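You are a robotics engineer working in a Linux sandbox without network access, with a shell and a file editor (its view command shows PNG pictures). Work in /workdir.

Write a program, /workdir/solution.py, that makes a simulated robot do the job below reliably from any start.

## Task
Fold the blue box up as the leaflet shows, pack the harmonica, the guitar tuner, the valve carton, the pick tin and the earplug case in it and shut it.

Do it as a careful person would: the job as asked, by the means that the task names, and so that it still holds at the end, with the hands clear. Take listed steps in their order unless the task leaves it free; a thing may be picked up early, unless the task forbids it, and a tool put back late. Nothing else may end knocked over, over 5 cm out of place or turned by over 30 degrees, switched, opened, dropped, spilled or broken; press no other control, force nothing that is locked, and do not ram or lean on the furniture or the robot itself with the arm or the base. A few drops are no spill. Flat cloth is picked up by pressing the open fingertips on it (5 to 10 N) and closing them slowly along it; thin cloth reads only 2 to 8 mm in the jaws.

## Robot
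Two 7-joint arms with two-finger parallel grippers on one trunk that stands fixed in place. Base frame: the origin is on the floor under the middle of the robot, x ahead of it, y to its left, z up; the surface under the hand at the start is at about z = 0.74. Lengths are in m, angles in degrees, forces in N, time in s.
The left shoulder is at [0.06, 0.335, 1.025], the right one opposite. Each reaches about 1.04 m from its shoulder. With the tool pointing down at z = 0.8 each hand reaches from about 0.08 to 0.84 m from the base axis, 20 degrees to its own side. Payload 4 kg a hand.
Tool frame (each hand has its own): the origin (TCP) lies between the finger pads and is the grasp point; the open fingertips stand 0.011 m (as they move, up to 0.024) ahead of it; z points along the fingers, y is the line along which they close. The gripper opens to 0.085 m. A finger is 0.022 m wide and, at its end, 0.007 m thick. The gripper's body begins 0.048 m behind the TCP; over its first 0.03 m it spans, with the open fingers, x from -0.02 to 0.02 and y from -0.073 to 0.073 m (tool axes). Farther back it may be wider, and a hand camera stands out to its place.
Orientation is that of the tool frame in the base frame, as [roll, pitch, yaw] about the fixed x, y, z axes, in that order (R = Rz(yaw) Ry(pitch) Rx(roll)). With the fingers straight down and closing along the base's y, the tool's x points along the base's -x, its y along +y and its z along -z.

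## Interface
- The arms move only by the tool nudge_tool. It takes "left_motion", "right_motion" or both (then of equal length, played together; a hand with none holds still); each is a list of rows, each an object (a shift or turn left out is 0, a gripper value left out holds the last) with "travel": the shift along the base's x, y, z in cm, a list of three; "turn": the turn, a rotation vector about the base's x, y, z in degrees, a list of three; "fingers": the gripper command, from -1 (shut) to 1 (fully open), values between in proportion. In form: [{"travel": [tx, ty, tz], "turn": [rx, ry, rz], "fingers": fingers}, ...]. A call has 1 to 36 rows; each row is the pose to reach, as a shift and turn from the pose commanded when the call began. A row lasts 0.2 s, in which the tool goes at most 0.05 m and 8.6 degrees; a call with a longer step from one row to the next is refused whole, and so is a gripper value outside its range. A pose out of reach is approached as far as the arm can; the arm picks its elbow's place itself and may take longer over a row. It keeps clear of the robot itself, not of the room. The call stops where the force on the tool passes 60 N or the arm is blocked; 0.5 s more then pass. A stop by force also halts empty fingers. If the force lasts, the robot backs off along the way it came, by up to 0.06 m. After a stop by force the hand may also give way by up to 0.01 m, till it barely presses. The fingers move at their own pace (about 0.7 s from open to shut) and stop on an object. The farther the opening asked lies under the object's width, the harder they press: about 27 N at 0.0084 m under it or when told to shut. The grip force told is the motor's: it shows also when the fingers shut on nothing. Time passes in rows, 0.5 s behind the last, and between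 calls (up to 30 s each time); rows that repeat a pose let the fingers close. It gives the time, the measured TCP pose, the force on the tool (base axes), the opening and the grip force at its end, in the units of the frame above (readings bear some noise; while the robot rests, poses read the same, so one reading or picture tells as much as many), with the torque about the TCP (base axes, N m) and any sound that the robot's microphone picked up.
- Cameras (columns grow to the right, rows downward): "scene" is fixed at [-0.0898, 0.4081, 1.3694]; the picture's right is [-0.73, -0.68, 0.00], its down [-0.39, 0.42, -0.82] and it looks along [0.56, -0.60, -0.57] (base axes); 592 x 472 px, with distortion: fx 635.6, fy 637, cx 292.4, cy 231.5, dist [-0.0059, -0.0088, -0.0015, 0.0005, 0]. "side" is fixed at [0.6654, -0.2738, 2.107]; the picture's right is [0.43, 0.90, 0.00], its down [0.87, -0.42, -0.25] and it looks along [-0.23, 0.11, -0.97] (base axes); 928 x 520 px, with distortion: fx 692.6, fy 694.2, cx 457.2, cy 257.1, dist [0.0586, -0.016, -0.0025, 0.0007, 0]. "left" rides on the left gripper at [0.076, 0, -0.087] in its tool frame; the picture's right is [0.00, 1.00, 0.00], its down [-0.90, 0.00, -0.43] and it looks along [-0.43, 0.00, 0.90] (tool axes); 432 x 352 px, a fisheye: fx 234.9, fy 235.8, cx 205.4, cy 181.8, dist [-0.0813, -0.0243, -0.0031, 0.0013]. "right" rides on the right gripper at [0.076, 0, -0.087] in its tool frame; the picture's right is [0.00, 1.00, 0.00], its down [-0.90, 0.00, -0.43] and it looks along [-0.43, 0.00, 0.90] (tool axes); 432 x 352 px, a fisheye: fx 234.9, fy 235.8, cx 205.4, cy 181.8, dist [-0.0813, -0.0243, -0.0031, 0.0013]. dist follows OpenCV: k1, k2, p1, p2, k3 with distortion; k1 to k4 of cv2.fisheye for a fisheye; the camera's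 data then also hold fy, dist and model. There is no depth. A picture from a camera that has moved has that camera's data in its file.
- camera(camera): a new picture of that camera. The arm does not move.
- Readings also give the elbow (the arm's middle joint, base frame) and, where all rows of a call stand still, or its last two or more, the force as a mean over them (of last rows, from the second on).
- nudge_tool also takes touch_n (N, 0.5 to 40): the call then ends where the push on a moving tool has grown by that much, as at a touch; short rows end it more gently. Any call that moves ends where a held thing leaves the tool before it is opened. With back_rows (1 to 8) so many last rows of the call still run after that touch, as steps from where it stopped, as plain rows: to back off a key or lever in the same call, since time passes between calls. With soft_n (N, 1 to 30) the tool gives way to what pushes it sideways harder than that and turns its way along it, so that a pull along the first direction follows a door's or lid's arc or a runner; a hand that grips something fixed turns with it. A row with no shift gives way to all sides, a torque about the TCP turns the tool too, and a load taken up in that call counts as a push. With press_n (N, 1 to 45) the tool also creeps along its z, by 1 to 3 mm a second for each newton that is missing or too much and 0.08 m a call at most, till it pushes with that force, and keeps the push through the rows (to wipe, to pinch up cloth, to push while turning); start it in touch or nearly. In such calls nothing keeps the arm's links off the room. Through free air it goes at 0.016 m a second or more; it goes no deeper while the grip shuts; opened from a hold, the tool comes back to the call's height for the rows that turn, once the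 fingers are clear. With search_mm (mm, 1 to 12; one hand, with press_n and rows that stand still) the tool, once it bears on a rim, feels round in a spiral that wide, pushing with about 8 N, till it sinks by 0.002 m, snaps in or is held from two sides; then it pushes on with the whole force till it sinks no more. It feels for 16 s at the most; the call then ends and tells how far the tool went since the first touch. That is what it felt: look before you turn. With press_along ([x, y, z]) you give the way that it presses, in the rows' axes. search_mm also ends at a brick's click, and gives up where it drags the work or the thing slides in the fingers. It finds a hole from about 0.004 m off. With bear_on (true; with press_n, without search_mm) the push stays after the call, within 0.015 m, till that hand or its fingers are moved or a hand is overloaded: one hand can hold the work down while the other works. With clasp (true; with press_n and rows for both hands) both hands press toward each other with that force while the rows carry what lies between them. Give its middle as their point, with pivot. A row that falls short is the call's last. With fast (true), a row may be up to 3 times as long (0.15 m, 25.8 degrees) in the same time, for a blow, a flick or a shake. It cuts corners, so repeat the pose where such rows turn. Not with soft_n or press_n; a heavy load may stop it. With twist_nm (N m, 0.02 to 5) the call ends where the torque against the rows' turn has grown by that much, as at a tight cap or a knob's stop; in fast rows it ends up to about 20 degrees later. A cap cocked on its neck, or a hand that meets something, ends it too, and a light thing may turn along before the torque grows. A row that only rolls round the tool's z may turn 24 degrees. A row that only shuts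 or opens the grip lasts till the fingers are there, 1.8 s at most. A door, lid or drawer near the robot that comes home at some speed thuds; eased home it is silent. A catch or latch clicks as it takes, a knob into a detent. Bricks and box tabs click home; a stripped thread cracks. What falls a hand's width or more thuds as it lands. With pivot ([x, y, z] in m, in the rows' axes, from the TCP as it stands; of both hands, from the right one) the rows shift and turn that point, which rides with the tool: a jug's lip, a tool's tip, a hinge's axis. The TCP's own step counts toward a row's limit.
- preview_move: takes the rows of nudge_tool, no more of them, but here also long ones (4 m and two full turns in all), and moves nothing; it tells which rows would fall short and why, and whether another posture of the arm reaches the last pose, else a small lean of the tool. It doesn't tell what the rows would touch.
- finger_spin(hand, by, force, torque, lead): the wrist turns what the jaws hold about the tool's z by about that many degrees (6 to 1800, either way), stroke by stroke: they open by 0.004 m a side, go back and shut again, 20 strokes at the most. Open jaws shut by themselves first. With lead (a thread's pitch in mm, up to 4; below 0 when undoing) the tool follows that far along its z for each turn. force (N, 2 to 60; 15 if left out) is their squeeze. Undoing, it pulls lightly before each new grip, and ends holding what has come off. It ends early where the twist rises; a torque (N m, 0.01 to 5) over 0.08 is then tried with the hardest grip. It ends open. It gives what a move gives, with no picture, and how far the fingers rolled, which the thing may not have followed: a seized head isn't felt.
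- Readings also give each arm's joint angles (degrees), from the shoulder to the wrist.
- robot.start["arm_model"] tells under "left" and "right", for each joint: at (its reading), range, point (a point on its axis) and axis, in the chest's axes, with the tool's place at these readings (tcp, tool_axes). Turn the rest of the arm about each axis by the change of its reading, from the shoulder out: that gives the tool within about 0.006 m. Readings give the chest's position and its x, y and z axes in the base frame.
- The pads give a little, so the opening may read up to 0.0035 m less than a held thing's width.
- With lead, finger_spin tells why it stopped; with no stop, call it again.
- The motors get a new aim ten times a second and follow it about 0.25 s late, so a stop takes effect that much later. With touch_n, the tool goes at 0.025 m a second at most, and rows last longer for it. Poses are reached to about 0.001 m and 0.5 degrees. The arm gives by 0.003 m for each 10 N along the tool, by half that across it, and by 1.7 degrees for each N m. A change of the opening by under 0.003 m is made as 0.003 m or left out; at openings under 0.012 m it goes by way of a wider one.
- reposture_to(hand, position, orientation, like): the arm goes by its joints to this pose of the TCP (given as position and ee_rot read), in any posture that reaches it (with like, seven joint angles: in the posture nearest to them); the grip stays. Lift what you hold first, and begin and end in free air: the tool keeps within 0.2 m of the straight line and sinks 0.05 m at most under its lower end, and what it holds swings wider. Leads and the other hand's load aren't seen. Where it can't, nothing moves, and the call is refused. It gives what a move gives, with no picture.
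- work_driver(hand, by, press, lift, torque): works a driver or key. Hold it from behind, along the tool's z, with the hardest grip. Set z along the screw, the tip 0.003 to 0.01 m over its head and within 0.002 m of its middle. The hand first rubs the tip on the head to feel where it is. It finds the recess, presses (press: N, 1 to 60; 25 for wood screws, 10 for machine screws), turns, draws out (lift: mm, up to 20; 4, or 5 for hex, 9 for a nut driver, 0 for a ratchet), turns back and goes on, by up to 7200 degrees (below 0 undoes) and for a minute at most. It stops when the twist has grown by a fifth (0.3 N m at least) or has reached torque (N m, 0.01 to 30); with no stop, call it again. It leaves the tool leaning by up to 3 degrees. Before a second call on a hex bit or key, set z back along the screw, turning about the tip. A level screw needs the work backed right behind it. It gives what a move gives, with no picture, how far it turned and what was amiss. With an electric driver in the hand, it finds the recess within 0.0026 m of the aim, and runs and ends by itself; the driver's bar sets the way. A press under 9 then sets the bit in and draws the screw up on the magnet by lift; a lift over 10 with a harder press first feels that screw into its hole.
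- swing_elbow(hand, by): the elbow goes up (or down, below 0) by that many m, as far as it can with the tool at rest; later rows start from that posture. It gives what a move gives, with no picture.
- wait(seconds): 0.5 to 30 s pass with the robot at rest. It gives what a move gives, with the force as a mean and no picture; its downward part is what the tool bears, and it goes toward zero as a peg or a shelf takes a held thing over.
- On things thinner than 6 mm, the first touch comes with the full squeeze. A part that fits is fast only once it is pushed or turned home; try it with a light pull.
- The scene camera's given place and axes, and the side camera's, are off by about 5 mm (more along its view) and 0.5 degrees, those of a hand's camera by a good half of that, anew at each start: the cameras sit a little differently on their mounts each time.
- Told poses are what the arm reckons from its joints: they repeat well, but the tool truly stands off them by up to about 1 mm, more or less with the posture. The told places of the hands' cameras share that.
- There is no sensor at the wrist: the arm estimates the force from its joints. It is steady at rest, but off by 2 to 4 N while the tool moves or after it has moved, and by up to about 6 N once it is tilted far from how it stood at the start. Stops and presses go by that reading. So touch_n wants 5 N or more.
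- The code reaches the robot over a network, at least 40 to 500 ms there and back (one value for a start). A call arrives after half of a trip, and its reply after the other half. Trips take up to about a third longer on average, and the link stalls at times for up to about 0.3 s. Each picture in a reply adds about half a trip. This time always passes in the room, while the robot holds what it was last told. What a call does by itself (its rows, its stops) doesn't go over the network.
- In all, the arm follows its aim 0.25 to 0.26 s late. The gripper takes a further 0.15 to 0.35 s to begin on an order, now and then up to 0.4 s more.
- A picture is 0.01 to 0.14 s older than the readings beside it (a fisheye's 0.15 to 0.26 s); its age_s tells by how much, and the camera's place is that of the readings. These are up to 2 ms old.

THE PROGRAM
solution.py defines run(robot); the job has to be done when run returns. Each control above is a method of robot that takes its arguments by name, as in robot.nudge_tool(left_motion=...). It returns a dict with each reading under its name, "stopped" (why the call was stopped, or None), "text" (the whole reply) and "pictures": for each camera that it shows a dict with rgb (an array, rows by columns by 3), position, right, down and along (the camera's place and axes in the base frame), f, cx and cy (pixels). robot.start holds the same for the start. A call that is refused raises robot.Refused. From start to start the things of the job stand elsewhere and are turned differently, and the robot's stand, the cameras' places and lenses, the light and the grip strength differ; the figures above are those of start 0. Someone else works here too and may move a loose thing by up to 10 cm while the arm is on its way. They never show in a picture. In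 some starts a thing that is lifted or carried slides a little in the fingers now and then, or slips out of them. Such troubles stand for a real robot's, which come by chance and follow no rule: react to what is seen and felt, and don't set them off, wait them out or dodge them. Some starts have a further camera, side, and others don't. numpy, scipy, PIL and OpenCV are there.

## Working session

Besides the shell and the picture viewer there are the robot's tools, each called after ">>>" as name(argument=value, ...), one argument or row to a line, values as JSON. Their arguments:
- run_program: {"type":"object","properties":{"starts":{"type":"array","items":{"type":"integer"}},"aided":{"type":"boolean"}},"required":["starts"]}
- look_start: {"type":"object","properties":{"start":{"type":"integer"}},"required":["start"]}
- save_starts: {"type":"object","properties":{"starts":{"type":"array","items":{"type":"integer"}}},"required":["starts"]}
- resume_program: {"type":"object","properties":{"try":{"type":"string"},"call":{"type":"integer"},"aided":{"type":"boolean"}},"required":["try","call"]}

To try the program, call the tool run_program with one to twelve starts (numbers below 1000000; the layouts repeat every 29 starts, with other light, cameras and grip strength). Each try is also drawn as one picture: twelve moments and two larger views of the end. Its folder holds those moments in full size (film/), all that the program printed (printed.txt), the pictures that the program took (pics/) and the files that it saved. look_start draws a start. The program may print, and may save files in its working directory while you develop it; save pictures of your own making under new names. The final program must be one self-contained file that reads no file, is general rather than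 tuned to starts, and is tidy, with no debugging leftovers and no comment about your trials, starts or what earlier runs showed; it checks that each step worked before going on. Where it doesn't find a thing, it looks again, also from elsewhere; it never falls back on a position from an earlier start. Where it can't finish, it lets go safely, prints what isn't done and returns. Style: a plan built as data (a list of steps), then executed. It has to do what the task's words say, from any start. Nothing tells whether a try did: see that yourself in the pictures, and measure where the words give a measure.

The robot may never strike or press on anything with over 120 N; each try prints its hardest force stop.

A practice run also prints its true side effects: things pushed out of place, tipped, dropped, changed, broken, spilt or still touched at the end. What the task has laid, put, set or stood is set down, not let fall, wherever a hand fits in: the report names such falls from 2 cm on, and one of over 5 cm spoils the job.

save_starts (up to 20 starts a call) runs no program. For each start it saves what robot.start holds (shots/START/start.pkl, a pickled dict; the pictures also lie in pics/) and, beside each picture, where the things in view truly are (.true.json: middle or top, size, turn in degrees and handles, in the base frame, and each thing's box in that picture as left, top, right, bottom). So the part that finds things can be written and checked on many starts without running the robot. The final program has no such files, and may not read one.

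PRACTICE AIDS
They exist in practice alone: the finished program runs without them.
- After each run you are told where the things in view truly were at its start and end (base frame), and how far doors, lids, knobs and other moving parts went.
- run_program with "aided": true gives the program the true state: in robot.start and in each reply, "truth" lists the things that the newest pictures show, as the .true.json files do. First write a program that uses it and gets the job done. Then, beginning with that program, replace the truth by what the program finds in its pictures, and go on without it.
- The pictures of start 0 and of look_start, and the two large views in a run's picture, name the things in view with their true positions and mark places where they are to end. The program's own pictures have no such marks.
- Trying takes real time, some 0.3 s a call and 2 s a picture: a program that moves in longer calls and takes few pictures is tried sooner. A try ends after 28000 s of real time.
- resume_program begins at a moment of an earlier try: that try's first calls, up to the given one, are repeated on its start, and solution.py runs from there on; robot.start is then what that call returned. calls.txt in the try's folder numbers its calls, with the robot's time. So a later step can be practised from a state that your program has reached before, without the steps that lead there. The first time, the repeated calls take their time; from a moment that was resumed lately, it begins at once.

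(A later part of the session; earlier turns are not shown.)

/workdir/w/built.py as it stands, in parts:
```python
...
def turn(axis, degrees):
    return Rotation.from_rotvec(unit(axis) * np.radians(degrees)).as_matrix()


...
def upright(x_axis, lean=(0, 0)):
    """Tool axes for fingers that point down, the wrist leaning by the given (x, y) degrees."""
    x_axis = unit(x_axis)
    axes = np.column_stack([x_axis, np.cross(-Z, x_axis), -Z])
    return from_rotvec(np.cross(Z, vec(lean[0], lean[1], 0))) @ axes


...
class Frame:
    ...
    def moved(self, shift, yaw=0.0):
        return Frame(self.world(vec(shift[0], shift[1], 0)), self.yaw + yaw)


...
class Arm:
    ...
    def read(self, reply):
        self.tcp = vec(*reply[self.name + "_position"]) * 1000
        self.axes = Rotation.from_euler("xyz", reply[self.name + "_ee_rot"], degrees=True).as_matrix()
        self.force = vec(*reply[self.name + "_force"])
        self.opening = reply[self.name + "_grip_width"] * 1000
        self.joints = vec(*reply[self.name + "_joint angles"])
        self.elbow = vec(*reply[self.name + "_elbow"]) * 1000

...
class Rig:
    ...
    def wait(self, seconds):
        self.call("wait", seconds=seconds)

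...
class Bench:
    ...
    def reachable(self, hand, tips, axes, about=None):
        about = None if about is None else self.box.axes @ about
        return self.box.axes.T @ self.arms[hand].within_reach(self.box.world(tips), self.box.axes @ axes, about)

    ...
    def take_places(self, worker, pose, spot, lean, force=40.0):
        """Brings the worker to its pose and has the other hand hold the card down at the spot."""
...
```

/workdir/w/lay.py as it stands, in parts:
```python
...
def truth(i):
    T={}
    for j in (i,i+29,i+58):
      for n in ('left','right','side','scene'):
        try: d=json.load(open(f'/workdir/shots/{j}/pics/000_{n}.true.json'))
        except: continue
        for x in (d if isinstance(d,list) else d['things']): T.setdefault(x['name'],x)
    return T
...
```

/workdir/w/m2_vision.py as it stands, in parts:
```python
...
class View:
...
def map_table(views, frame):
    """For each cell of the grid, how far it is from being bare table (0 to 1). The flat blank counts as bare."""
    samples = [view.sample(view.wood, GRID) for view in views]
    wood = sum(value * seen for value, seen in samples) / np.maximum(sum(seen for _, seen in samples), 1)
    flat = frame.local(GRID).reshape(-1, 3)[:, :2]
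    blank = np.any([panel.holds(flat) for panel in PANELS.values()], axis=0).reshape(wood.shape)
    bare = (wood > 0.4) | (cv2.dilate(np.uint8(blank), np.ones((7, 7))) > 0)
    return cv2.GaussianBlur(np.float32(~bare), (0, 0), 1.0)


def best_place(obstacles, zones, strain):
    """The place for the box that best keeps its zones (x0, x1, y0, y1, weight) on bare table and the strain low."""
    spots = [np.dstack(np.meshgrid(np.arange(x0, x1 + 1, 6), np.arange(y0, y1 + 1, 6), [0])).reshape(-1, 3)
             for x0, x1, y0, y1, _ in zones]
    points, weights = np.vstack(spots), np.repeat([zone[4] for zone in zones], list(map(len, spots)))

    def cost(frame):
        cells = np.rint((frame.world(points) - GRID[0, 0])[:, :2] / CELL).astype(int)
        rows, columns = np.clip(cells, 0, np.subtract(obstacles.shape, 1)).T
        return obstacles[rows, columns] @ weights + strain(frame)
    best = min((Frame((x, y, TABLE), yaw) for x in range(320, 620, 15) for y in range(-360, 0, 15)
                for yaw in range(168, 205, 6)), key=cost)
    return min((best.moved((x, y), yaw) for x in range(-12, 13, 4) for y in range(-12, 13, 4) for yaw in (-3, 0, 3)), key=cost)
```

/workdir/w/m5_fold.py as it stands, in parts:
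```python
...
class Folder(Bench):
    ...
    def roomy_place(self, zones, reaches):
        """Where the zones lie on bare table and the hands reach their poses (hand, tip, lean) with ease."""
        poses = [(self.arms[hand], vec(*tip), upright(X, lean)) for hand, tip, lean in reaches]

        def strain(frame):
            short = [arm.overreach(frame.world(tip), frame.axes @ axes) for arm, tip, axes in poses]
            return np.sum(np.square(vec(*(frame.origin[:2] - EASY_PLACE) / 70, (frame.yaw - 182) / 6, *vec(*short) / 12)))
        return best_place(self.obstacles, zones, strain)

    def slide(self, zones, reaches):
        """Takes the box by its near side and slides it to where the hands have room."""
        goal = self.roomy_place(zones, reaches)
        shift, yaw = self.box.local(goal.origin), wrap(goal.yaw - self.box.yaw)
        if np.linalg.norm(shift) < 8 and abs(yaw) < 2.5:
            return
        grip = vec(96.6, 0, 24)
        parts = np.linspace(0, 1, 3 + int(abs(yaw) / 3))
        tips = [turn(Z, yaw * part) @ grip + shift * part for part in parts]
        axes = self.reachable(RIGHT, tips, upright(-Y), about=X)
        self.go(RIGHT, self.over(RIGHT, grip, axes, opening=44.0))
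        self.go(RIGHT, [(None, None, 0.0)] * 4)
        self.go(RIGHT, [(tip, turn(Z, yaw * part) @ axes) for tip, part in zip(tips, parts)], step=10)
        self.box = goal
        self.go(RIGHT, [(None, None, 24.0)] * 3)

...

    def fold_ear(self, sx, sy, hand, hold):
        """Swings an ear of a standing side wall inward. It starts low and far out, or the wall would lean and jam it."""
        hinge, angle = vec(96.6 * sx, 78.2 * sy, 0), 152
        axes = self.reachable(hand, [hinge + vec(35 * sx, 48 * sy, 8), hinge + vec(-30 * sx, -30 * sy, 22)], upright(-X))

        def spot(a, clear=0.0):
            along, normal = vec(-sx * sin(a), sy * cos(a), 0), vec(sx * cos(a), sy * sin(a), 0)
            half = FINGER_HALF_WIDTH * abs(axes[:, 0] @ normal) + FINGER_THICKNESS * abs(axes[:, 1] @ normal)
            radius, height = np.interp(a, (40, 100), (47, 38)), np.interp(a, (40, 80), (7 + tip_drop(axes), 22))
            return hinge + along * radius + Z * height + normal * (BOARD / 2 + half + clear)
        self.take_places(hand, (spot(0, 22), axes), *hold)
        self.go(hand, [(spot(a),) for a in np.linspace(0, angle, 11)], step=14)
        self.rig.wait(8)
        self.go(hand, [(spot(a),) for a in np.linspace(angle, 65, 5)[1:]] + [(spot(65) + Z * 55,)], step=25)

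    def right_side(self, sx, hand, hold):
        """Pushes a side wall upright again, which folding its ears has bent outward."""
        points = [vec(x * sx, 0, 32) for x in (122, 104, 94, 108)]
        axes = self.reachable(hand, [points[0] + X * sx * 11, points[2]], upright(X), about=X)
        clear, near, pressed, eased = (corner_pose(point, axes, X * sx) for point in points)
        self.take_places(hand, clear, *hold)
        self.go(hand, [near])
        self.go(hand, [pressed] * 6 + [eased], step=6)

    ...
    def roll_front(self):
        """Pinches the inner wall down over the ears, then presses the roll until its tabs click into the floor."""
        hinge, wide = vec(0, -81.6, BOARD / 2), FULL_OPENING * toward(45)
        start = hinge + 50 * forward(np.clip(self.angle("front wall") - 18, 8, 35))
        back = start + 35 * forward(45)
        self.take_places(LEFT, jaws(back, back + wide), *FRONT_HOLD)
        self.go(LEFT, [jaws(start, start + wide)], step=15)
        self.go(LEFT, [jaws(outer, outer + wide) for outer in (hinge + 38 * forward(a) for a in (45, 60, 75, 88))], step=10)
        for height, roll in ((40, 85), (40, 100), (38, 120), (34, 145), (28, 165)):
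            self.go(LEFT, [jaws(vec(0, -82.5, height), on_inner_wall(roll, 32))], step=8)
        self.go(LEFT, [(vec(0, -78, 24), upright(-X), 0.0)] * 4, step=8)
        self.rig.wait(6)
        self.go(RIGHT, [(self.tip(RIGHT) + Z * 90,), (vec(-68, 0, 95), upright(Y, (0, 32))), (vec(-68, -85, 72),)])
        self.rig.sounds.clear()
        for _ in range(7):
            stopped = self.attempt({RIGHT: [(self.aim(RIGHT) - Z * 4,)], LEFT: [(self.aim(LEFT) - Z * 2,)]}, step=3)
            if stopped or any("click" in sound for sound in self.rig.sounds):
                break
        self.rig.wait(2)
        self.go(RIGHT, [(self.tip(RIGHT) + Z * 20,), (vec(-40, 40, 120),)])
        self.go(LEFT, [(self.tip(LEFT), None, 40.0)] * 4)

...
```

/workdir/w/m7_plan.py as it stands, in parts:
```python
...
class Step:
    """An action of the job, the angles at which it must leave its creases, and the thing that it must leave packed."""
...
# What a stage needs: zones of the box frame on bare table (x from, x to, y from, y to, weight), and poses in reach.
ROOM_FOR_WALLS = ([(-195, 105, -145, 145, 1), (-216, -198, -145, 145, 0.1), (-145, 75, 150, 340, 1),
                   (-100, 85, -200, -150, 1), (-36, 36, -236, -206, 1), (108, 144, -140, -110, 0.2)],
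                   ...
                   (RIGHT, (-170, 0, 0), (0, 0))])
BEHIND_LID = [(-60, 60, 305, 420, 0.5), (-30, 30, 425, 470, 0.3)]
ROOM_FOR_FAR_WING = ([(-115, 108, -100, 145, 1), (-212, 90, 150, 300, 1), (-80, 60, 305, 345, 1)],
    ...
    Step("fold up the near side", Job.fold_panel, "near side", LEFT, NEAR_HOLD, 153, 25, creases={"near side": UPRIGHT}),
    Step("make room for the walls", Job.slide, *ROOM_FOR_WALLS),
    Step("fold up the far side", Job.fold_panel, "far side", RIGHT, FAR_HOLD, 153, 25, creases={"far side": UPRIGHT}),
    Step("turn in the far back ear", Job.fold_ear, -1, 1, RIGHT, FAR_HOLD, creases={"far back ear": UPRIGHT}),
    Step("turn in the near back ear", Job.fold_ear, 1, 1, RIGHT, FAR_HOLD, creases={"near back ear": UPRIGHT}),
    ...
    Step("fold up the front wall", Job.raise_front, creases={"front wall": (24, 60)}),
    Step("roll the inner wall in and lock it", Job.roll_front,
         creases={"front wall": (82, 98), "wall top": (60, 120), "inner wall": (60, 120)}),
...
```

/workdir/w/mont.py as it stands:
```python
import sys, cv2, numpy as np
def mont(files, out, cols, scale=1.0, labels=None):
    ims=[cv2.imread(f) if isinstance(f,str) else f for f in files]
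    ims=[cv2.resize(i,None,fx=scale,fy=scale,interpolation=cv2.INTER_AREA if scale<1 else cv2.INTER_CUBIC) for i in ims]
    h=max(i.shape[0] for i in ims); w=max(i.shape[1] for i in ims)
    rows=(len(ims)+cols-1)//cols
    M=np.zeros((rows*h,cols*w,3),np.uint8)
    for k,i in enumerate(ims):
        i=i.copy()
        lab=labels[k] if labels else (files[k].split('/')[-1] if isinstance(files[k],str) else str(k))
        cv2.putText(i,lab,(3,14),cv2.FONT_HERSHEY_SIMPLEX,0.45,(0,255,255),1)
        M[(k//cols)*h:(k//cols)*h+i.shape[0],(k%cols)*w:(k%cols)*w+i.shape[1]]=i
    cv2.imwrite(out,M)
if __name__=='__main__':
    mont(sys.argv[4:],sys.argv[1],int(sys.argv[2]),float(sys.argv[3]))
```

```bash
cd /workdir/w; cat t4.py; cat rec.py; cat lay.py; ls ../runs | tail -30
```

```text
from rec import *
st=pickle.load(open('/workdir/shots/1/start.pkl','rb'))
class R: start=st
j=Job(R); ims=[]; cases=[]
for d in DIRS:
    V,box,T=load(d); cases.append((d[-2:],box,map_table(V['first']+V['calib'],box)))
for f in sorted(glob.glob('/workdir/w/states/*.pkl'),key=os.path.getmtime)[::-1]:
    try: jj,n,label=pickle.load(open(f,'rb'))
    except: continue
    if label==0 and len(cases)<10: cases.append(('r',jj.box,jj.obstacles))
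for name,box,ob in cases:
    j.obstacles=ob; t=time.time(); txt=''
    im=cv2.cvtColor((255-ob*200).astype('u1'),cv2.COLOR_GRAY2BGR)
    for room,col,names in ((ROOM_FOR_WALLS,(0,0,255),[n for n in PANELS if 'near' not in n]),(ROOM_FOR_FAR_WING,(0,160,0),('floor','lid','flap','far wing')),(ROOM_FOR_LID,(255,0,0),('floor','lid','flap','near wing'))):
        f=j.roomy_place(*room)
        txt+=f" | {f.origin[0]:.0f},{f.origin[1]:.0f},{f.yaw:.0f} "+str([int(j.arms[h].stretch(f.world(vec(*p)),f.axes@upright(X,l))) for h,p,l in room[1]])
        for n in names:
            P=f.world(np.c_[PANELS[n].corners,np.zeros(len(PANELS[n].corners))]); cv2.polylines(im,[np.rint((P-GRID[0,0])[:,1::-1]/CELL).astype('i4')],True,col)
    print(name,txt,round(time.time()-t,1)); ims.append(up(im)[30:,60:])
mont(ims,'/workdir/w/a.png',5,1.05)
import sys,glob,json,time,pickle; sys.path.insert(0,'/workdir/w')
from dev import *
globals().update({k:v for k,v in M.__dict__.items() if not k.startswith('__')})
from mont import mont
def mkview(r,mounts):
    hand,rgb,lens,told,clear,T=r
    c=dict(lens,rgb=rgb,position=told[0]/1000,right=told[1][:,0],down=told[1][:,1],along=told[1][:,2])
    v=View(c,mounts[hand],[]); v.clear=clear; v.T=T; return v
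def load(d):
    rec,mounts,(o,y),T=pickle.load(open(d+'/rec.pkl','rb'))
    return {k:[mkview(r,mounts) for r in rs] for k,rs in rec.items()},Frame(o,y),T
DIRS=sorted(glob.glob('/workdir/runs/045_*'))
def up(im): return np.ascontiguousarray(im[::-1,::-1])
import sys,json,glob; sys.path.insert(0,'/workdir/w')
from dev import *
globals().update({k:v for k,v in M.__dict__.items() if not k.startswith('__')})
def truth(i):
    T={}
    for j in (i,i+29,i+58):
      for n in ('left','right','side','scene'):
        try: d=json.load(open(f'/workdir/shots/{j}/pics/000_{n}.true.json'))
        except: continue
        for x in (d if isinstance(d,list) else d['things']): T.setdefault(x['name'],x)
    return T
if __name__=='__main__':
  from cam import load,ortho
  from mont import mont
  ims=[]
  for i in range(29):
    T=truth(i); b=T['blue box']; f=Frame([b['centre'][0]*1000,b['centre'][1]*1000,740],b['yaw'])
    cam='side' if glob.glob(f'shots/{i}/pics/000_side.png') else 'scene'
    # picture: up = +x, left = +y
    im=ortho(load(f'shots/{i}/pics/000_{cam}.png'),(0,0,0.74),(0,-1,0),(1,0,0),(-0.5,0.75),(0.12,0.92),0.004)[:,:,::-1].copy()
    px=lambda p:np.rint(np.column_stack([(500-p[:,1])/4,(920-p[:,0])/4])).astype('i4')
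    for p in PANELS.values(): cv2.polylines(im,[px(f.world(np.c_[p.corners,np.zeros(len(p.corners))]))],True,(255,255,0),1)
    for n,t in T.items():
        if n.startswith(('blue','goal')) or 'size' not in t: continue
        g=Frame([t['centre'][0]*1000,t['centre'][1]*1000,740],t['yaw']); a,c=np.array(t['size'][:2])*500
        col=(0,0,255) if n in('harmonica','guitar tuner','valve carton','pick tin','earplug case') else (0,255,0)
        cv2.polylines(im,[px(g.world([(a,c,0),(a,-c,0),(-a,-c,0),(-a,c,0)]))],True,col,1)
    ims.append(im)
  mont(ims,'w/a.png',5)
034_start1
035_start1
036_start1
037_start1
038_start1
039_start1
040_start1
041_start1
042_start1
043_start10
043_start16
043_start20
043_start3
044_start1
045_start32
045_start38
045_start43
045_start45
045_start47
045_start48
045_start49
045_start53
046_start1
046_start45
047_start1
047_start45
048_start1
048_start14
048_start45
049_start1
```

```bash
cd /workdir; python3 - <<'E'
import sys; sys.path.insert(0,'w')
from lay import *
for i in range(29):
    T=truth(i); b=T['blue box']; l=T.get('box leaflet')
    its=sorted([(round(t['centre'][1]*1000),round(t['centre'][0]*1000)) for n,t in T.items() if n in('harmonica','guitar tuner','valve carton','pick tin','earplug case')])[:3]
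    print(i,np.round(np.array(b['centre'][:2])*1000),round(b['yaw']%360),l and (np.round(np.array(l['centre'][:2])*1000),np.round(np.array(l['size'])*1000),l['yaw']),[(x,y) for y,x in its])
E
```

```text
0 [ 476. -194.] 161 (array([ 752., -189.]), array([420., 193., 265.]), -95.0) [(271, -41), (400, 49), (574, 54)]
1 [ 434. -176.] 184 None [(270, 57), (391, 123), (484, 140)]
2 [ 366. -240.] 181 (array([ 788., -244.]), array([420., 193., 265.]), -83.0) [(389, 8), (494, 63), (328, 112)]
3 [ 610. -157.] 175 None [(468, 66), (621, 99), (712, 118)]
4 [ 447. -155.] 160 (array([779., -57.]), array([420., 193., 265.]), -73.0) [(356, 138), (464, 220), (714, 230)]
5 [ 450. -140.] 160 None [(352, 144), (487, 146), (634, 181)]
6 [417. -85.] 183 None [(689, 130), (550, 139), (466, 191)]
7 [ 510. -109.] 179 None [(359, 84), (514, 144), (495, 231)]
8 [446. -95.] 169 (array([744., -53.]), array([420., 193., 265.]), -96.0) [(558, 131), (327, 153), (414, 251)]
9 [ 423. -178.] 154 (array([ 806., -188.]), array([420., 193., 265.]), -77.0) [(459, 86), (557, 87), (513, 181)]
10 [567. -96.] 180 None [(477, 170), (709, 237), (598, 288)]
11 [ 478. -213.] 188 None [(437, 82), (672, 93), (562, 113)]
12 [ 462. -189.] 168 None [(584, 86), (353, 102), (493, 107)]
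13 [ 442. -162.] 171 None [(631, 104), (524, 186), (323, 210)]
14 [ 398. -215.] 205 None [(517, 24), (429, 50), (313, 54)]
15 [ 429. -157.] 193 None [(500, 83), (645, 105), (539, 185)]
16 [ 452. -141.] 175 None [(613, 78), (365, 84), (542, 180)]
17 [ 524. -175.] 172 None [(643, 92), (729, 127), (460, 219)]
18 [ 597. -159.] 186 None [(409, 67), (695, 81), (498, 92)]
19 [ 561. -227.] 177 None [(736, 9), (596, 31), (763, 99)]
20 [ 378. -122.] 184 (array([ 702., -166.]), array([420., 193., 265.]), -106.0) [(512, 111), (367, 153), (503, 256)]
21 [ 458. -254.] 163 None [(361, 28), (556, 66), (662, 128)]
22 [ 453. -257.] 175 None [(440, 73), (378, 79), (644, 92)]
23 [ 452. -159.] 175 None [(595, 106), (503, 138), (580, 219)]
24 [ 558. -347.] 166 None [(445, -94), (681, -41), (456, 49)]
25 [ 556. -241.] 195 None [(482, 9), (462, 92), (392, 136)]
26 [ 381. -305.] 189 (array([ 708., -335.]), array([420., 193., 265.]), -94.0) [(343, -4), (487, 8), (528, 109)]
27 [ 391. -111.] 192 None [(296, 154), (401, 158), (368, 267)]
28 [481. -95.] 182 None [(657, 69), (415, 168), (678, 173)]
```

```bash
cd /workdir/w; python3 - <<'E'
import re
def sub(f,a,b):
    s=open(f).read(); assert s.count(a)==1,(f,a,s.count(a)); open(f,'w').write(s.replace(a,b))
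s=open('m5_fold.py').read()
a=s.index('    def fold_ear'); b=s.index('    def right_side')
s=s[:a]+'''    def fold_ear(self, sx, sy, hand, hold):
        """Swings an ear of a standing side wall inward.

        At first only the fingertip may touch it, low down: else the wall leans in and the ear digs into the floor.
        """
        hinge, angle = vec(96.6 * sx, 78.2 * sy, 0), 152

        def pose(a, clear=0.0):
            along, normal = vec(-sx * sin(a), sy * cos(a), 0), vec(sx * cos(a), sy * sin(a), 0)
            facing = turn(Z, sx * sy * np.interp(a, (0, 50, 110), (0, 50, 0))) @ X * sx
            point = hinge + along * np.interp(a, (50, 100), (47, 38)) + Z * np.interp(a, (50, 90), (9, 22))
            axes = upright(-facing, facing[:2] * np.interp(a, (50, 90), (7, 0)))
            axes = self.reachable(hand, point + normal * (12 + clear), axes)
            half = FINGER_HALF_WIDTH * abs(axes[:, 0] @ normal) + FINGER_THICKNESS * abs(axes[:, 1] @ normal)
            return point + normal * (BOARD / 2 + half + clear), axes
        self.take_places(hand, pose(0, 22), *hold)
        self.go(hand, [pose(a) for a in np.linspace(0, angle, 16)], step=14)
        self.rig.wait(8)
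        self.go(hand, [pose(a) for a in (130, 110, 90)] + [pose(90, 18), (pose(90, 18)[0] + Z * 55,)], step=25)

'''+s[b:]
open('m5_fold.py','w').write(s)
sub('m5_fold.py',"(vec(-68, 0, 95), upright(Y, (0, 32))), (vec(-68, -85, 72),)])","(vec(68, 0, 95), upright(Y, (0, 32))), (vec(68, -85, 72),)])")
sub('m5_fold.py',"(vec(-40, 40, 120),)])\n        self.go(LEFT, [(self.tip(LEFT), None, 40.0)] * 4)","(vec(40, 40, 120),)])\n        self.go(LEFT, [(self.tip(LEFT), None, FULL_OPENING)] * 4)")
s=open('m7_plan.py').read()
a=s.index('ROOM_FOR_WALLS = '); b=s.index('BEHIND_LID =')
s=s[:a]+'''FLAT_ENDS = [(-145, 75, 150, 340, 1), (-100, 85, -200, -150, 1)]
ROOM_FOR_FAR_SIDE = ([(-195, 105, -145, 145, 1), (-216, -198, -145, 145, 0.1), *FLAT_ENDS],
                     [(LEFT, (25, -35, 0), (8, -25)), (RIGHT, (-170, 0, 0), (0, 0)), (RIGHT, (97, 0, 24), (0, 0))])
ROOM_FOR_WALLS = ([(-160, 105, -145, 145, 1), (108, 144, -140, -110, 0.2), (-36, 36, -236, -206, 1), *FLAT_ENDS],
                  [(LEFT, (0, -78, 24), (0, 0)), (LEFT, (-131, -125, 9), (-7, 0)), (RIGHT, (105, 125, 9), (7, 0)),
                   (RIGHT, (-131, 125, 9), (-7, 0))])
'''+s[b:]
open('m7_plan.py','w').write(s)
sub('m7_plan.py','''Step("make room for the walls", Job.slide, *ROOM_FOR_WALLS),''','''Step("make room for the far side", Job.slide, *ROOM_FOR_FAR_SIDE),''')
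sub('m7_plan.py','''    Step("turn in the far back ear",''','''    Step("make room for the ears", Job.slide, *ROOM_FOR_WALLS),
    Step("turn in the far back ear",''')
E
sed -i "s/for room,col,names in ((ROOM_FOR_WALLS,(0,0,255),\[n for n in PANELS if 'near' not in n\])/for room,col,names in ((ROOM_FOR_FAR_SIDE,(0,160,160),('far side',)),(ROOM_FOR_WALLS,(0,0,255),[n for n in PANELS if 'side' not in n and 'ear' not in n[-3:]])/" t4.py; cd ..; python3 w/t4.py
```

```text
32  | 470,-184,183 [479, 602, 352] | 496,-210,186 [637, 718, 308, 621] | 470,-150,183 [635, 578] | 470,-150,183 [657, 669, 277] 2.7
38  | 410,-139,180 [409, 557, 327] | 399,-300,186 [651, 700, 237, 529] | 440,-191,180 [649, 542] | 403,-179,186 [643, 652, 248] 2.8
43  | 355,-188,183 [412, 491, 253] | 421,-281,186 [647, 703, 249, 548] | 399,-177,180 [616, 500] | 425,-165,186 [643, 653, 259] 2.8
45  | 399,-150,180 [409, 543, 312] | 447,-162,183 [571, 661, 256, 569] | 399,-150,180 [593, 497] | 458,-150,183 [650, 661, 266] 2.7
47  | 500,-161,180 [489, 635, 390] | 496,-180,183 [618, 712, 302, 616] | 470,-150,183 [635, 578] | 470,-150,183 [657, 669, 277] 2.7
48  | 511,-202,183 [521, 637, 382] | 524,-203,189 [649, 727, 344, 655] | 511,-150,183 [660, 619] | 515,-158,183 [692, 705, 322] 2.7
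49  | 365,-113,180 [359, 525, 312] | 418,-116,177 [524, 633, 235, 531] | 347,-142,177 [558, 433] | 355,-145,195 [590, 596, 238] 2.6
53  | 545,-296,180 [616, 657, 395] | 498,-350,207 [738, 730, 415, 651] | 462,-241,183 [705, 583] | 462,-241,183 [726, 736, 314] 2.7
r  | 354,-184,183 [408, 492, 255] | 421,-281,186 [647, 703, 249, 548] | 399,-173,180 [612, 499] | 425,-161,186 [639, 649, 257] 2.5
r  | 399,-150,180 [409, 543, 312] | 447,-162,183 [571, 661, 256, 569] | 399,-150,180 [593, 497] | 458,-150,183 [650, 661, 266] 2.9
```

View /workdir/w/a.png

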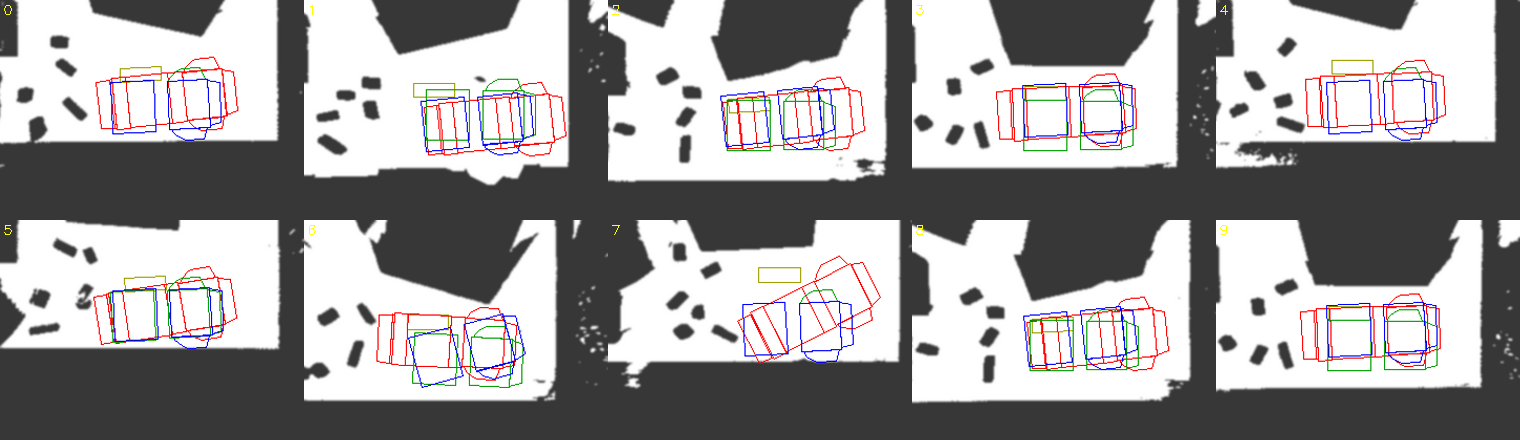

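```bash
cd /workdir/w; cat > sub.py <<'E'
def sub(f,a,b):
    s=open('/workdir/w/'+f).read(); assert s.count(a)==1,(f,a,s.count(a)); open('/workdir/w/'+f,'w').write(s.replace(a,b))
def between(f,a,b,new):
    s=open('/workdir/w/'+f).read(); i=s.index(a); j=s.index(b,i) if b else len(s); open('/workdir/w/'+f,'w').write(s[:i]+new+s[j:])
E
python3 - <<'E'
from sub import *
sub('m2_vision.py','''    return cv2.GaussianBlur(np.float32(~bare), (0, 0), 1.0)''','''    return cv2.GaussianBlur(cv2.morphologyEx(np.float32(~bare), cv2.MORPH_OPEN, np.ones((5, 5))), (0, 0), 1.0)''')
sub('m2_vision.py','''def best_place(obstacles, zones, strain):
    """The place for the box that best keeps its zones (x0, x1, y0, y1, weight) on bare table and the strain low."""''','''def best_place(obstacles, zones, strain, present):
    """The place for the box that best keeps its zones (x0, x1, y0, y1, weight) on bare table and the strain low.

    The present place is kept if it is nearly as good.
    """''')
sub('m2_vision.py','''    return min((best.moved((x, y), yaw) for x in range(-12, 13, 4) for y in range(-12, 13, 4) for yaw in (-3, 0, 3)), key=cost)''',
'''    best = min((best.moved((x, y), yaw) for x in range(-12, 13, 4) for y in range(-12, 13, 4) for yaw in (-3, 0, 3)), key=cost)
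    return present if cost(present) < cost(best) + 0.8 else best''')
sub('m5_fold.py','best_place(self.obstacles, zones, strain)','best_place(self.obstacles, zones, strain, self.box)')
sub('m5_fold.py','np.linalg.norm(shift) < 8 and abs(yaw) < 2.5','np.linalg.norm(shift) < 5 and abs(yaw) < 1.5')
sub('m7_plan.py','[(LEFT, (0, -78, 24), (0, 0)), (LEFT, (-131, -125, 9), (-7, 0)),','[(LEFT, (0, -100, 50), (0, -2)), (LEFT, (-131, -125, 9), (0, -3)),')
sub('m7_plan.py','BEHIND_LID = ','''ROOM_FOR_ROLL = ([(-115, 105, -150, 145, 1), (-145, 75, 150, 340, 1)],
                 [(LEFT, (0, -68, 24), (0, 0)), (RIGHT, (68, -85, 50), (0, 32)), (RIGHT, (0, 30, 0), (0, 25))])
BEHIND_LID = ''')
sub('m7_plan.py','''    Step("roll the inner wall in and lock it"''','''    Step("make room for the roll", Job.slide, *ROOM_FOR_ROLL),
    Step("roll the inner wall in and lock it"''')
E
sed -i "s/(ROOM_FOR_FAR_WING,(0,160,0)/(ROOM_FOR_ROLL,(160,0,160),('floor',)),(ROOM_FOR_FAR_WING,(0,160,0)/; s/        f=j.roomy_place(\*room)/        j.box=box; f=box=j.roomy_place(*room)/" t4.py; cd ..; python3 w/t4.py; cat > solution.py <<'E'
import sys; sys.path.insert(0,'/workdir/w')
import full
def run(robot): full.run(robot)
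E
cp solution.py w/stub.py
```

```text
32  | 470,-180,183 [476, 603, 353] | 511,-188,180 [617, 696, 310, 624] | 511,-188,180 [644, 389, 451] | 511,-188,180 [688, 612] | 470,-150,183 [657, 669, 277] 3.6
38  | 452,-154,183 [445, 594, 350] | 470,-172,183 [573, 643, 277, 591] | 470,-172,183 [602, 356, 418] | 470,-172,183 [652, 580] | 470,-172,183 [674, 686, 286] 3.6
43  | 354,-184,183 [408, 492, 255] | 421,-281,186 [621, 664, 249, 548] | 448,-165,183 [582, 336, 396] | 399,-177,180 [616, 500] | 425,-165,186 [643, 653, 259] 3.5
45  | 399,-150,180 [409, 543, 312] | 447,-162,183 [550, 619, 256, 569] | 447,-162,183 [579, 335, 395] | 399,-150,180 [593, 497] | 458,-150,183 [650, 661, 266] 3.5
47  | 500,-161,180 [489, 635, 390] | 500,-180,183 [600, 673, 306, 620] | 500,-180,183 [628, 383, 448] | 500,-180,183 [677, 611] | 500,-180,183 [699, 711, 316] 3.4
48  | 511,-199,180 [522, 636, 385] | 534,-225,186 [650, 716, 347, 659] | 504,-154,180 [615, 388, 443] | 511,-150,183 [660, 619] | 511,-150,183 [683, 696, 316] 3.4
49  | 361,-124,180 [365, 517, 301] | 418,-112,177 [503, 587, 237, 532] | 418,-112,177 [528, 318, 352] | 407,-248,180 [682, 522] | 371,-142,192 [595, 602, 234] 3.6
53  | 545,-296,180 [616, 657, 395] | 578,-265,195 [700, 745, 422, 717] | 477,-290,183 [697, 360, 444] | 470,-240,183 [708, 590] | 462,-237,183 [722, 732, 311] 3.7
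r  | 354,-184,183 [408, 492, 255] | 421,-281,186 [621, 664, 249, 548] | 448,-161,183 [579, 337, 396] | 399,-173,180 [612, 499] | 425,-161,186 [639, 649, 257] 3.6
r  | 399,-150,180 [409, 543, 312] | 447,-162,183 [550, 619, 256, 569] | 447,-162,183 [579, 335, 395] | 399,-150,180 [593, 497] | 458,-150,183 [650, 661, 266] 3.3
```

>>> run_program(
  starts=[1,45,53],
  aided=true,
)

```text
start 1: the program ran to its end; ended at 724 s after 304 calls; force stops 0; side effects: none; picture: runs/050_start1/film.png
truly, at the start (base frame, m): blue box middle [0.434, -0.176, 0.741], turned -176.0 degrees; harmonica middle [0.406, 0.305, 0.749], turned 7.0 degrees; blue box inside top [0.434, -0.178, 0.743], turned -176.0 degrees; guitar tuner middle [0.484, 0.14, 0.748], turned -130.0 degrees; valve carton middle [0.27, 0.057, 0.752], turned -149.0 degrees; pick tin middle [0.391, 0.123, 0.749], turned -12.0 degrees; earplug case middle [0.267, 0.257, 0.749], turned -154.0 degrees; orange t-shirt middle [0.615, 0.445, 0.778], its own corners (two of the hem, then the upper outer ends) [[0.603, 0.426, 0.745], [0.612, 0.477, 0.746], [0.585, 0.533, 0.745], [0.676, 0.395, 0.745]], the middle of its top edge [0.608, 0.47, 0.813], 18% lying open; card tray middle [0.615, 0.455, 0.762], turned -90.0 degrees; blue box front wall middle [0.426, -0.068, 0.741], turned to -0.0 degrees (shut 90.0, open 0.0); blue box wall top middle [0.424, -0.038, 0.741], turned to -0.0 degrees (shut 90.0, open 0.0); folded orange t-shirt middle [0.363, 0.49, 0.771], turned -89.0 degrees; blue box inner wall middle [0.422, -0.009, 0.741], turned to -0.0 degrees (shut 90.0, open 0.0); blue box left front ear middle [0.549, -0.06, 0.741], turned to -0.0 degrees (shut 90.0, open 0.0);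 blue box left side middle [0.557, -0.167, 0.741], turned to 0.0 degrees (shut 90.0, open 0.0); folded orange t-shirt middle [0.373, 0.495, 0.75], turned -91.0 degrees
truly, at the end (base frame, m): blue box middle [0.467, -0.155, 0.742], turned -178.0 degrees; harmonica middle [0.406, 0.305, 0.749], turned 7.0 degrees; blue box inside top [0.467, -0.157, 0.743], turned -178.0 degrees; guitar tuner middle [0.484, 0.14, 0.748], turned -130.0 degrees; valve carton middle [0.27, 0.057, 0.752], turned -149.0 degrees; pick tin middle [0.391, 0.123, 0.749], turned -12.0 degrees; earplug case middle [0.267, 0.257, 0.749], turned -154.0 degrees; blue box wall top middle [0.464, -0.077, 0.794], turned to 92.2 degrees (shut 90.0, open 0.0); blue box right back ear middle [0.403, -0.237, 0.768], turned to 87.4 degrees (shut 90.0, open 0.0); blue box left back ear middle [0.537, -0.232, 0.768], turned to 87.1 degrees (shut 90.0, open 0.0); blue box front wall middle [0.464, -0.073, 0.768], turned to 89.5 degrees (shut 90.0, open 0.0); blue box right side middle [0.371, -0.159, 0.768], turned to 89.7 degrees (shut 90.0, open 0.0); blue box inner wall middle [0.464, -0.08, 0.768], turned to 87.0 degrees (shut 90.0, open 0.0); blue box right front ear middle [0.397, -0.079, 0.768], turned to 89.6 degrees (shut 90.0, open 0.0); blue box back wall middle [0.471, -0.263, 0.742], turned to -0.1 degrees (shut 90.0, open 0.0); blue box left side middle [0.564, -0.151, 0.768], turned to 89.7 degrees (shut 90.0, open 0.0)
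truly, parts that move: blue box front wall turns from 90 (shut) to 0 (open) degrees: -0 at the start, -0.1 to 90.5 on the way, 89.5 at the end; blue box wall top turns from 90 (shut) to 0 (open) degrees: -0 at the start, -0 to 94.2 on the way, 92.2 at the end; blue box inner wall turns from 90 (shut) to 0 (open) degrees: -0 at the start, -0 to 150.2 on the way, 87 at the end; blue box left front ear turns from 90 (shut) to 0 (open) degrees: -0 at the start, -27.9 to 146.8 on the way, 89.6 at the end; blue box left side turns from 90 (shut) to 0 (open) degrees: 0 at the start, 0 to 146.8 on the way, 89.7 at the end; blue box right front ear turns from 90 (shut) to 0 (open) degrees: -0 at the start, -22.8 to 148.3 on the way, 89.6 at the end; blue box right side turns from 90 (shut) to 0 (open) degrees: 0 at the start, 0 to 144.4 on the way, 89.7 at the end; blue box back wall turns from 90 (shut) to 0 (open) degrees: -0 at the start, -0.2 to 0.3 on the way, -0.1 at the end
NOT DONE 15 roll the inner wall in and lock it ['the wall top stands at 32 degrees']

start 45: the program ran to its end; ended at 739 s after 303 calls; force stops 0; side effects: none; picture: runs/050_start45/film.png
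truly, at the start (base frame, m): blue box middle [0.452, -0.141, 0.741], turned 175.0 degrees; harmonica middle [0.365, 0.084, 0.749], turned -163.0 degrees; blue box inside top [0.452, -0.143, 0.743], turned 175.0 degrees; guitar tuner middle [0.367, 0.184, 0.748], turned 153.0 degrees; valve carton middle [0.613, 0.078, 0.752], turned -66.0 degrees; pick tin middle [0.542, 0.18, 0.749], turned 6.0 degrees; earplug case middle [0.411, 0.296, 0.749], turned -144.0 degrees; blue box left side middle [0.575, -0.153, 0.741], turned to 0.0 degrees (shut 90.0, open 0.0); box leaflet middle [0.718, -0.233, 0.873], turned -90.0 degrees; blue box left back ear middle [0.564, -0.26, 0.741], turned to 0.0 degrees (shut 90.0, open 0.0); blue box left front ear middle [0.585, -0.046, 0.741], turned to -0.0 degrees (shut 90.0, open 0.0); blue box back wall middle [0.442, -0.249, 0.741], turned to -0.0 degrees (shut 90.0, open 0.0); blue box front wall middle [0.463, -0.034, 0.741], turned to -0.0 degrees (shut 90.0, open 0.0); blue box wall top middle [0.466, -0.004, 0.741], turned to -0.0 degrees (shut 90.0, open 0.0); blue box inner wall middle [0.468, 0.025, 0.741], turned to -0.0 degrees (shut 90.0, open 0.0); blue box right side middle [0.33, -0.13, 0.741], turned to 0.0 degrees (shut 90.0, open 0.0)
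truly, at the end (base frame, m): blue box middle [0.455, -0.174, 0.741], turned -177.0 degrees; harmonica middle [0.365, 0.084, 0.749], turned -163.0 degrees; blue box inside top [0.455, -0.176, 0.743], turned -177.0 degrees; guitar tuner middle [0.367, 0.184, 0.748], turned 153.0 degrees; valve carton middle [0.613, 0.078, 0.752], turned -66.0 degrees; pick tin middle [0.542, 0.18, 0.749], turned 6.0 degrees; earplug case middle [0.411, 0.296, 0.749], turned -144.0 degrees; blue box wall top middle [0.45, -0.095, 0.795], turned to 90.1 degrees (shut 90.0, open 0.0); blue box right back ear middle [0.392, -0.257, 0.768], turned to 87.2 degrees (shut 90.0, open 0.0); blue box left back ear middle [0.526, -0.249, 0.768], turned to 87.5 degrees (shut 90.0, open 0.0); blue box front wall middle [0.45, -0.092, 0.768], turned to 89.5 degrees (shut 90.0, open 0.0); blue box right side middle [0.358, -0.179, 0.768], turned to 89.7 degrees (shut 90.0, open 0.0); blue box inner wall middle [0.45, -0.099, 0.768], turned to 89.2 degrees (shut 90.0, open 0.0); blue box back wall middle [0.461, -0.282, 0.742], turned to 0.0 degrees (shut 90.0, open 0.0); blue box right front ear middle [0.383, -0.099, 0.768], turned to 89.6 degrees (shut 90.0, open 0.0); blue box left side middle [0.551, -0.168, 0.768], turned to 89.7 degrees (shut 90.0, open 0.0)
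truly, parts that move: blue box left side turns from 90 (shut) to 0 (open) degrees: 0 at the start, 0 to 145.6 on the way, 89.7 at the end; blue box left back ear turns from 90 (shut) to 0 (open) degrees: 0 at the start, -26.2 to 149.3 on the way, 87.5 at the end; blue box left front ear turns from 90 (shut) to 0 (open) degrees: -0 at the start, -26.2 to 146.6 on the way, 89.6 at the end; blue box back wall turns from 90 (shut) to 0 (open) degrees: -0 at the start, -0.1 to 0.2 on the way, 0 at the end; blue box front wall turns from 90 (shut) to 0 (open) degrees: -0 at the start, -0.1 to 90.5 on the way, 89.5 at the end; blue box wall top turns from 90 (shut) to 0 (open) degrees: -0 at the start, -0 to 94.4 on the way, 90.1 at the end; blue box inner wall turns from 90 (shut) to 0 (open) degrees: -0 at the start, -0 to 154.5 on the way, 89.2 at the end; blue box right side turns from 90 (shut) to 0 (open) degrees: 0 at the start, 0 to 147.5 on the way, 89.7 at the end
NOT DONE 15 roll the inner wall in and lock it ['the wall top stands at 8 degrees']

start 53: the program ran to its end; ended at 584 s after 231 calls; force stops 0; side effects: spares box is still touched; picture: runs/050_start53/film.png
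truly, at the start (base frame, m): blue box middle [0.558, -0.347, 0.741], turned 166.0 degrees; harmonica middle [0.445, -0.094, 0.749], turned 64.0 degrees; blue box inside top [0.558, -0.349, 0.743], turned 166.0 degrees; guitar tuner middle [0.681, -0.041, 0.748], turned -62.0 degrees; valve carton middle [0.569, 0.078, 0.752], turned 134.0 degrees; pick tin middle [0.744, 0.072, 0.749], turned 3.0 degrees; earplug case middle [0.456, 0.049, 0.749], turned -134.0 degrees; blue box back wall middle [0.531, -0.452, 0.741], turned to -0.0 degrees (shut 90.0, open 0.0); blue box left back ear middle [0.651, -0.482, 0.741], turned to 0.0 degrees (shut 90.0, open 0.0); blue box left side middle [0.677, -0.378, 0.741], turned to 0.0 degrees (shut 90.0, open 0.0); blue box lid middle [0.506, -0.552, 0.741], turned to 0.0 degrees (shut 90.0, open 0.0); blue box right back ear middle [0.412, -0.421, 0.741], turned to 0.0 degrees (shut 90.0, open 0.0); blue box front wall middle [0.585, -0.242, 0.741], turned to -0.0 degrees (shut 90.0, open 0.0); blue box right side middle [0.439, -0.317, 0.741], turned to 0.0 degrees (shut 90.0, open 0.0); blue box left lid wing middle [0.614, -0.583, 0.741], turned to 0.0 degrees (shut 90.0, open 0.0); blue box left front ear middle [0.704, -0.273, 0.741], turned to -0.0 degrees (shut 90.0, open 0.0)
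truly, at the end (base frame, m): blue box middle [0.571, -0.229, 0.741], turned -180.0 degrees; harmonica middle [0.435, -0.088, 0.749], turned 68.0 degrees; blue box inside top [0.571, -0.231, 0.743], turned -180.0 degrees; guitar tuner middle [0.681, -0.041, 0.748], turned -62.0 degrees; valve carton middle [0.569, 0.078, 0.752], turned 134.0 degrees; pick tin middle [0.744, 0.072, 0.749], turned 3.0 degrees; earplug case middle [0.456, 0.049, 0.749], turned -134.0 degrees; blue box inner wall middle [0.57, -0.133, 0.802], turned to 89.5 degrees (shut 90.0, open 0.0); blue box back wall middle [0.571, -0.338, 0.742], turned to 0.2 degrees (shut 90.0, open 0.0); blue box right back ear middle [0.502, -0.309, 0.769], turned to 86.9 degrees (shut 90.0, open 0.0); blue box wall top middle [0.57, -0.112, 0.786], turned to 8.9 degrees (shut 90.0, open 0.0); blue box left back ear middle [0.64, -0.309, 0.77], turned to 87.1 degrees (shut 90.0, open 0.0); blue box front wall middle [0.57, -0.131, 0.762], turned to 50.9 degrees (shut 90.0, open 0.0); blue box right front ear middle [0.502, -0.149, 0.769], turned to 86.1 degrees (shut 90.0, open 0.0); blue box right side middle [0.473, -0.229, 0.768], turned to 87.2 degrees (shut 90.0, open 0.0); blue box left side middle [0.669, -0.229, 0.768], turned to 86.1 degrees (shut 90.0, open 0.0)
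truly, parts that move: blue box back wall turns from 90 (shut) to 0 (open) degrees: -0 at the start, -0.3 to 0.2 on the way, 0.2 at the end; blue box left back ear turns from 90 (shut) to 0 (open) degrees: 0 at the start, -22.6 to 148.1 on the way, 87.1 at the end; blue box left side turns from 90 (shut) to 0 (open) degrees: 0 at the start, 0 to 144.3 on the way, 86.1 at the end; blue box lid turns from 90 (shut) to 0 (open) degrees: 0 at the start, -0.2 to 0.1 on the way, -0.2 at the end; blue box right back ear turns from 90 (shut) to 0 (open) degrees: 0 at the start, -27.7 to 147.1 on the way, 86.9 at the end; blue box front wall turns from 90 (shut) to 0 (open) degrees: -0 at the start, -0.1 to 90.5 on the way, 50.9 at the end; blue box right side turns from 90 (shut) to 0 (open) degrees: 0 at the start, 0 to 146.1 on the way, 87.2 at the end; blue box left lid wing turns from 90 (shut) to 0 (open) degrees: 0 at the start, 0 to 0.2 on the way, 0.1 at the end
EXC 15 roll the inner wall in and lock it Failed('the left hand was stopped: stopped in row 2 (left hand): the held thing left the tool; the commanded pose is now the measured one')
```

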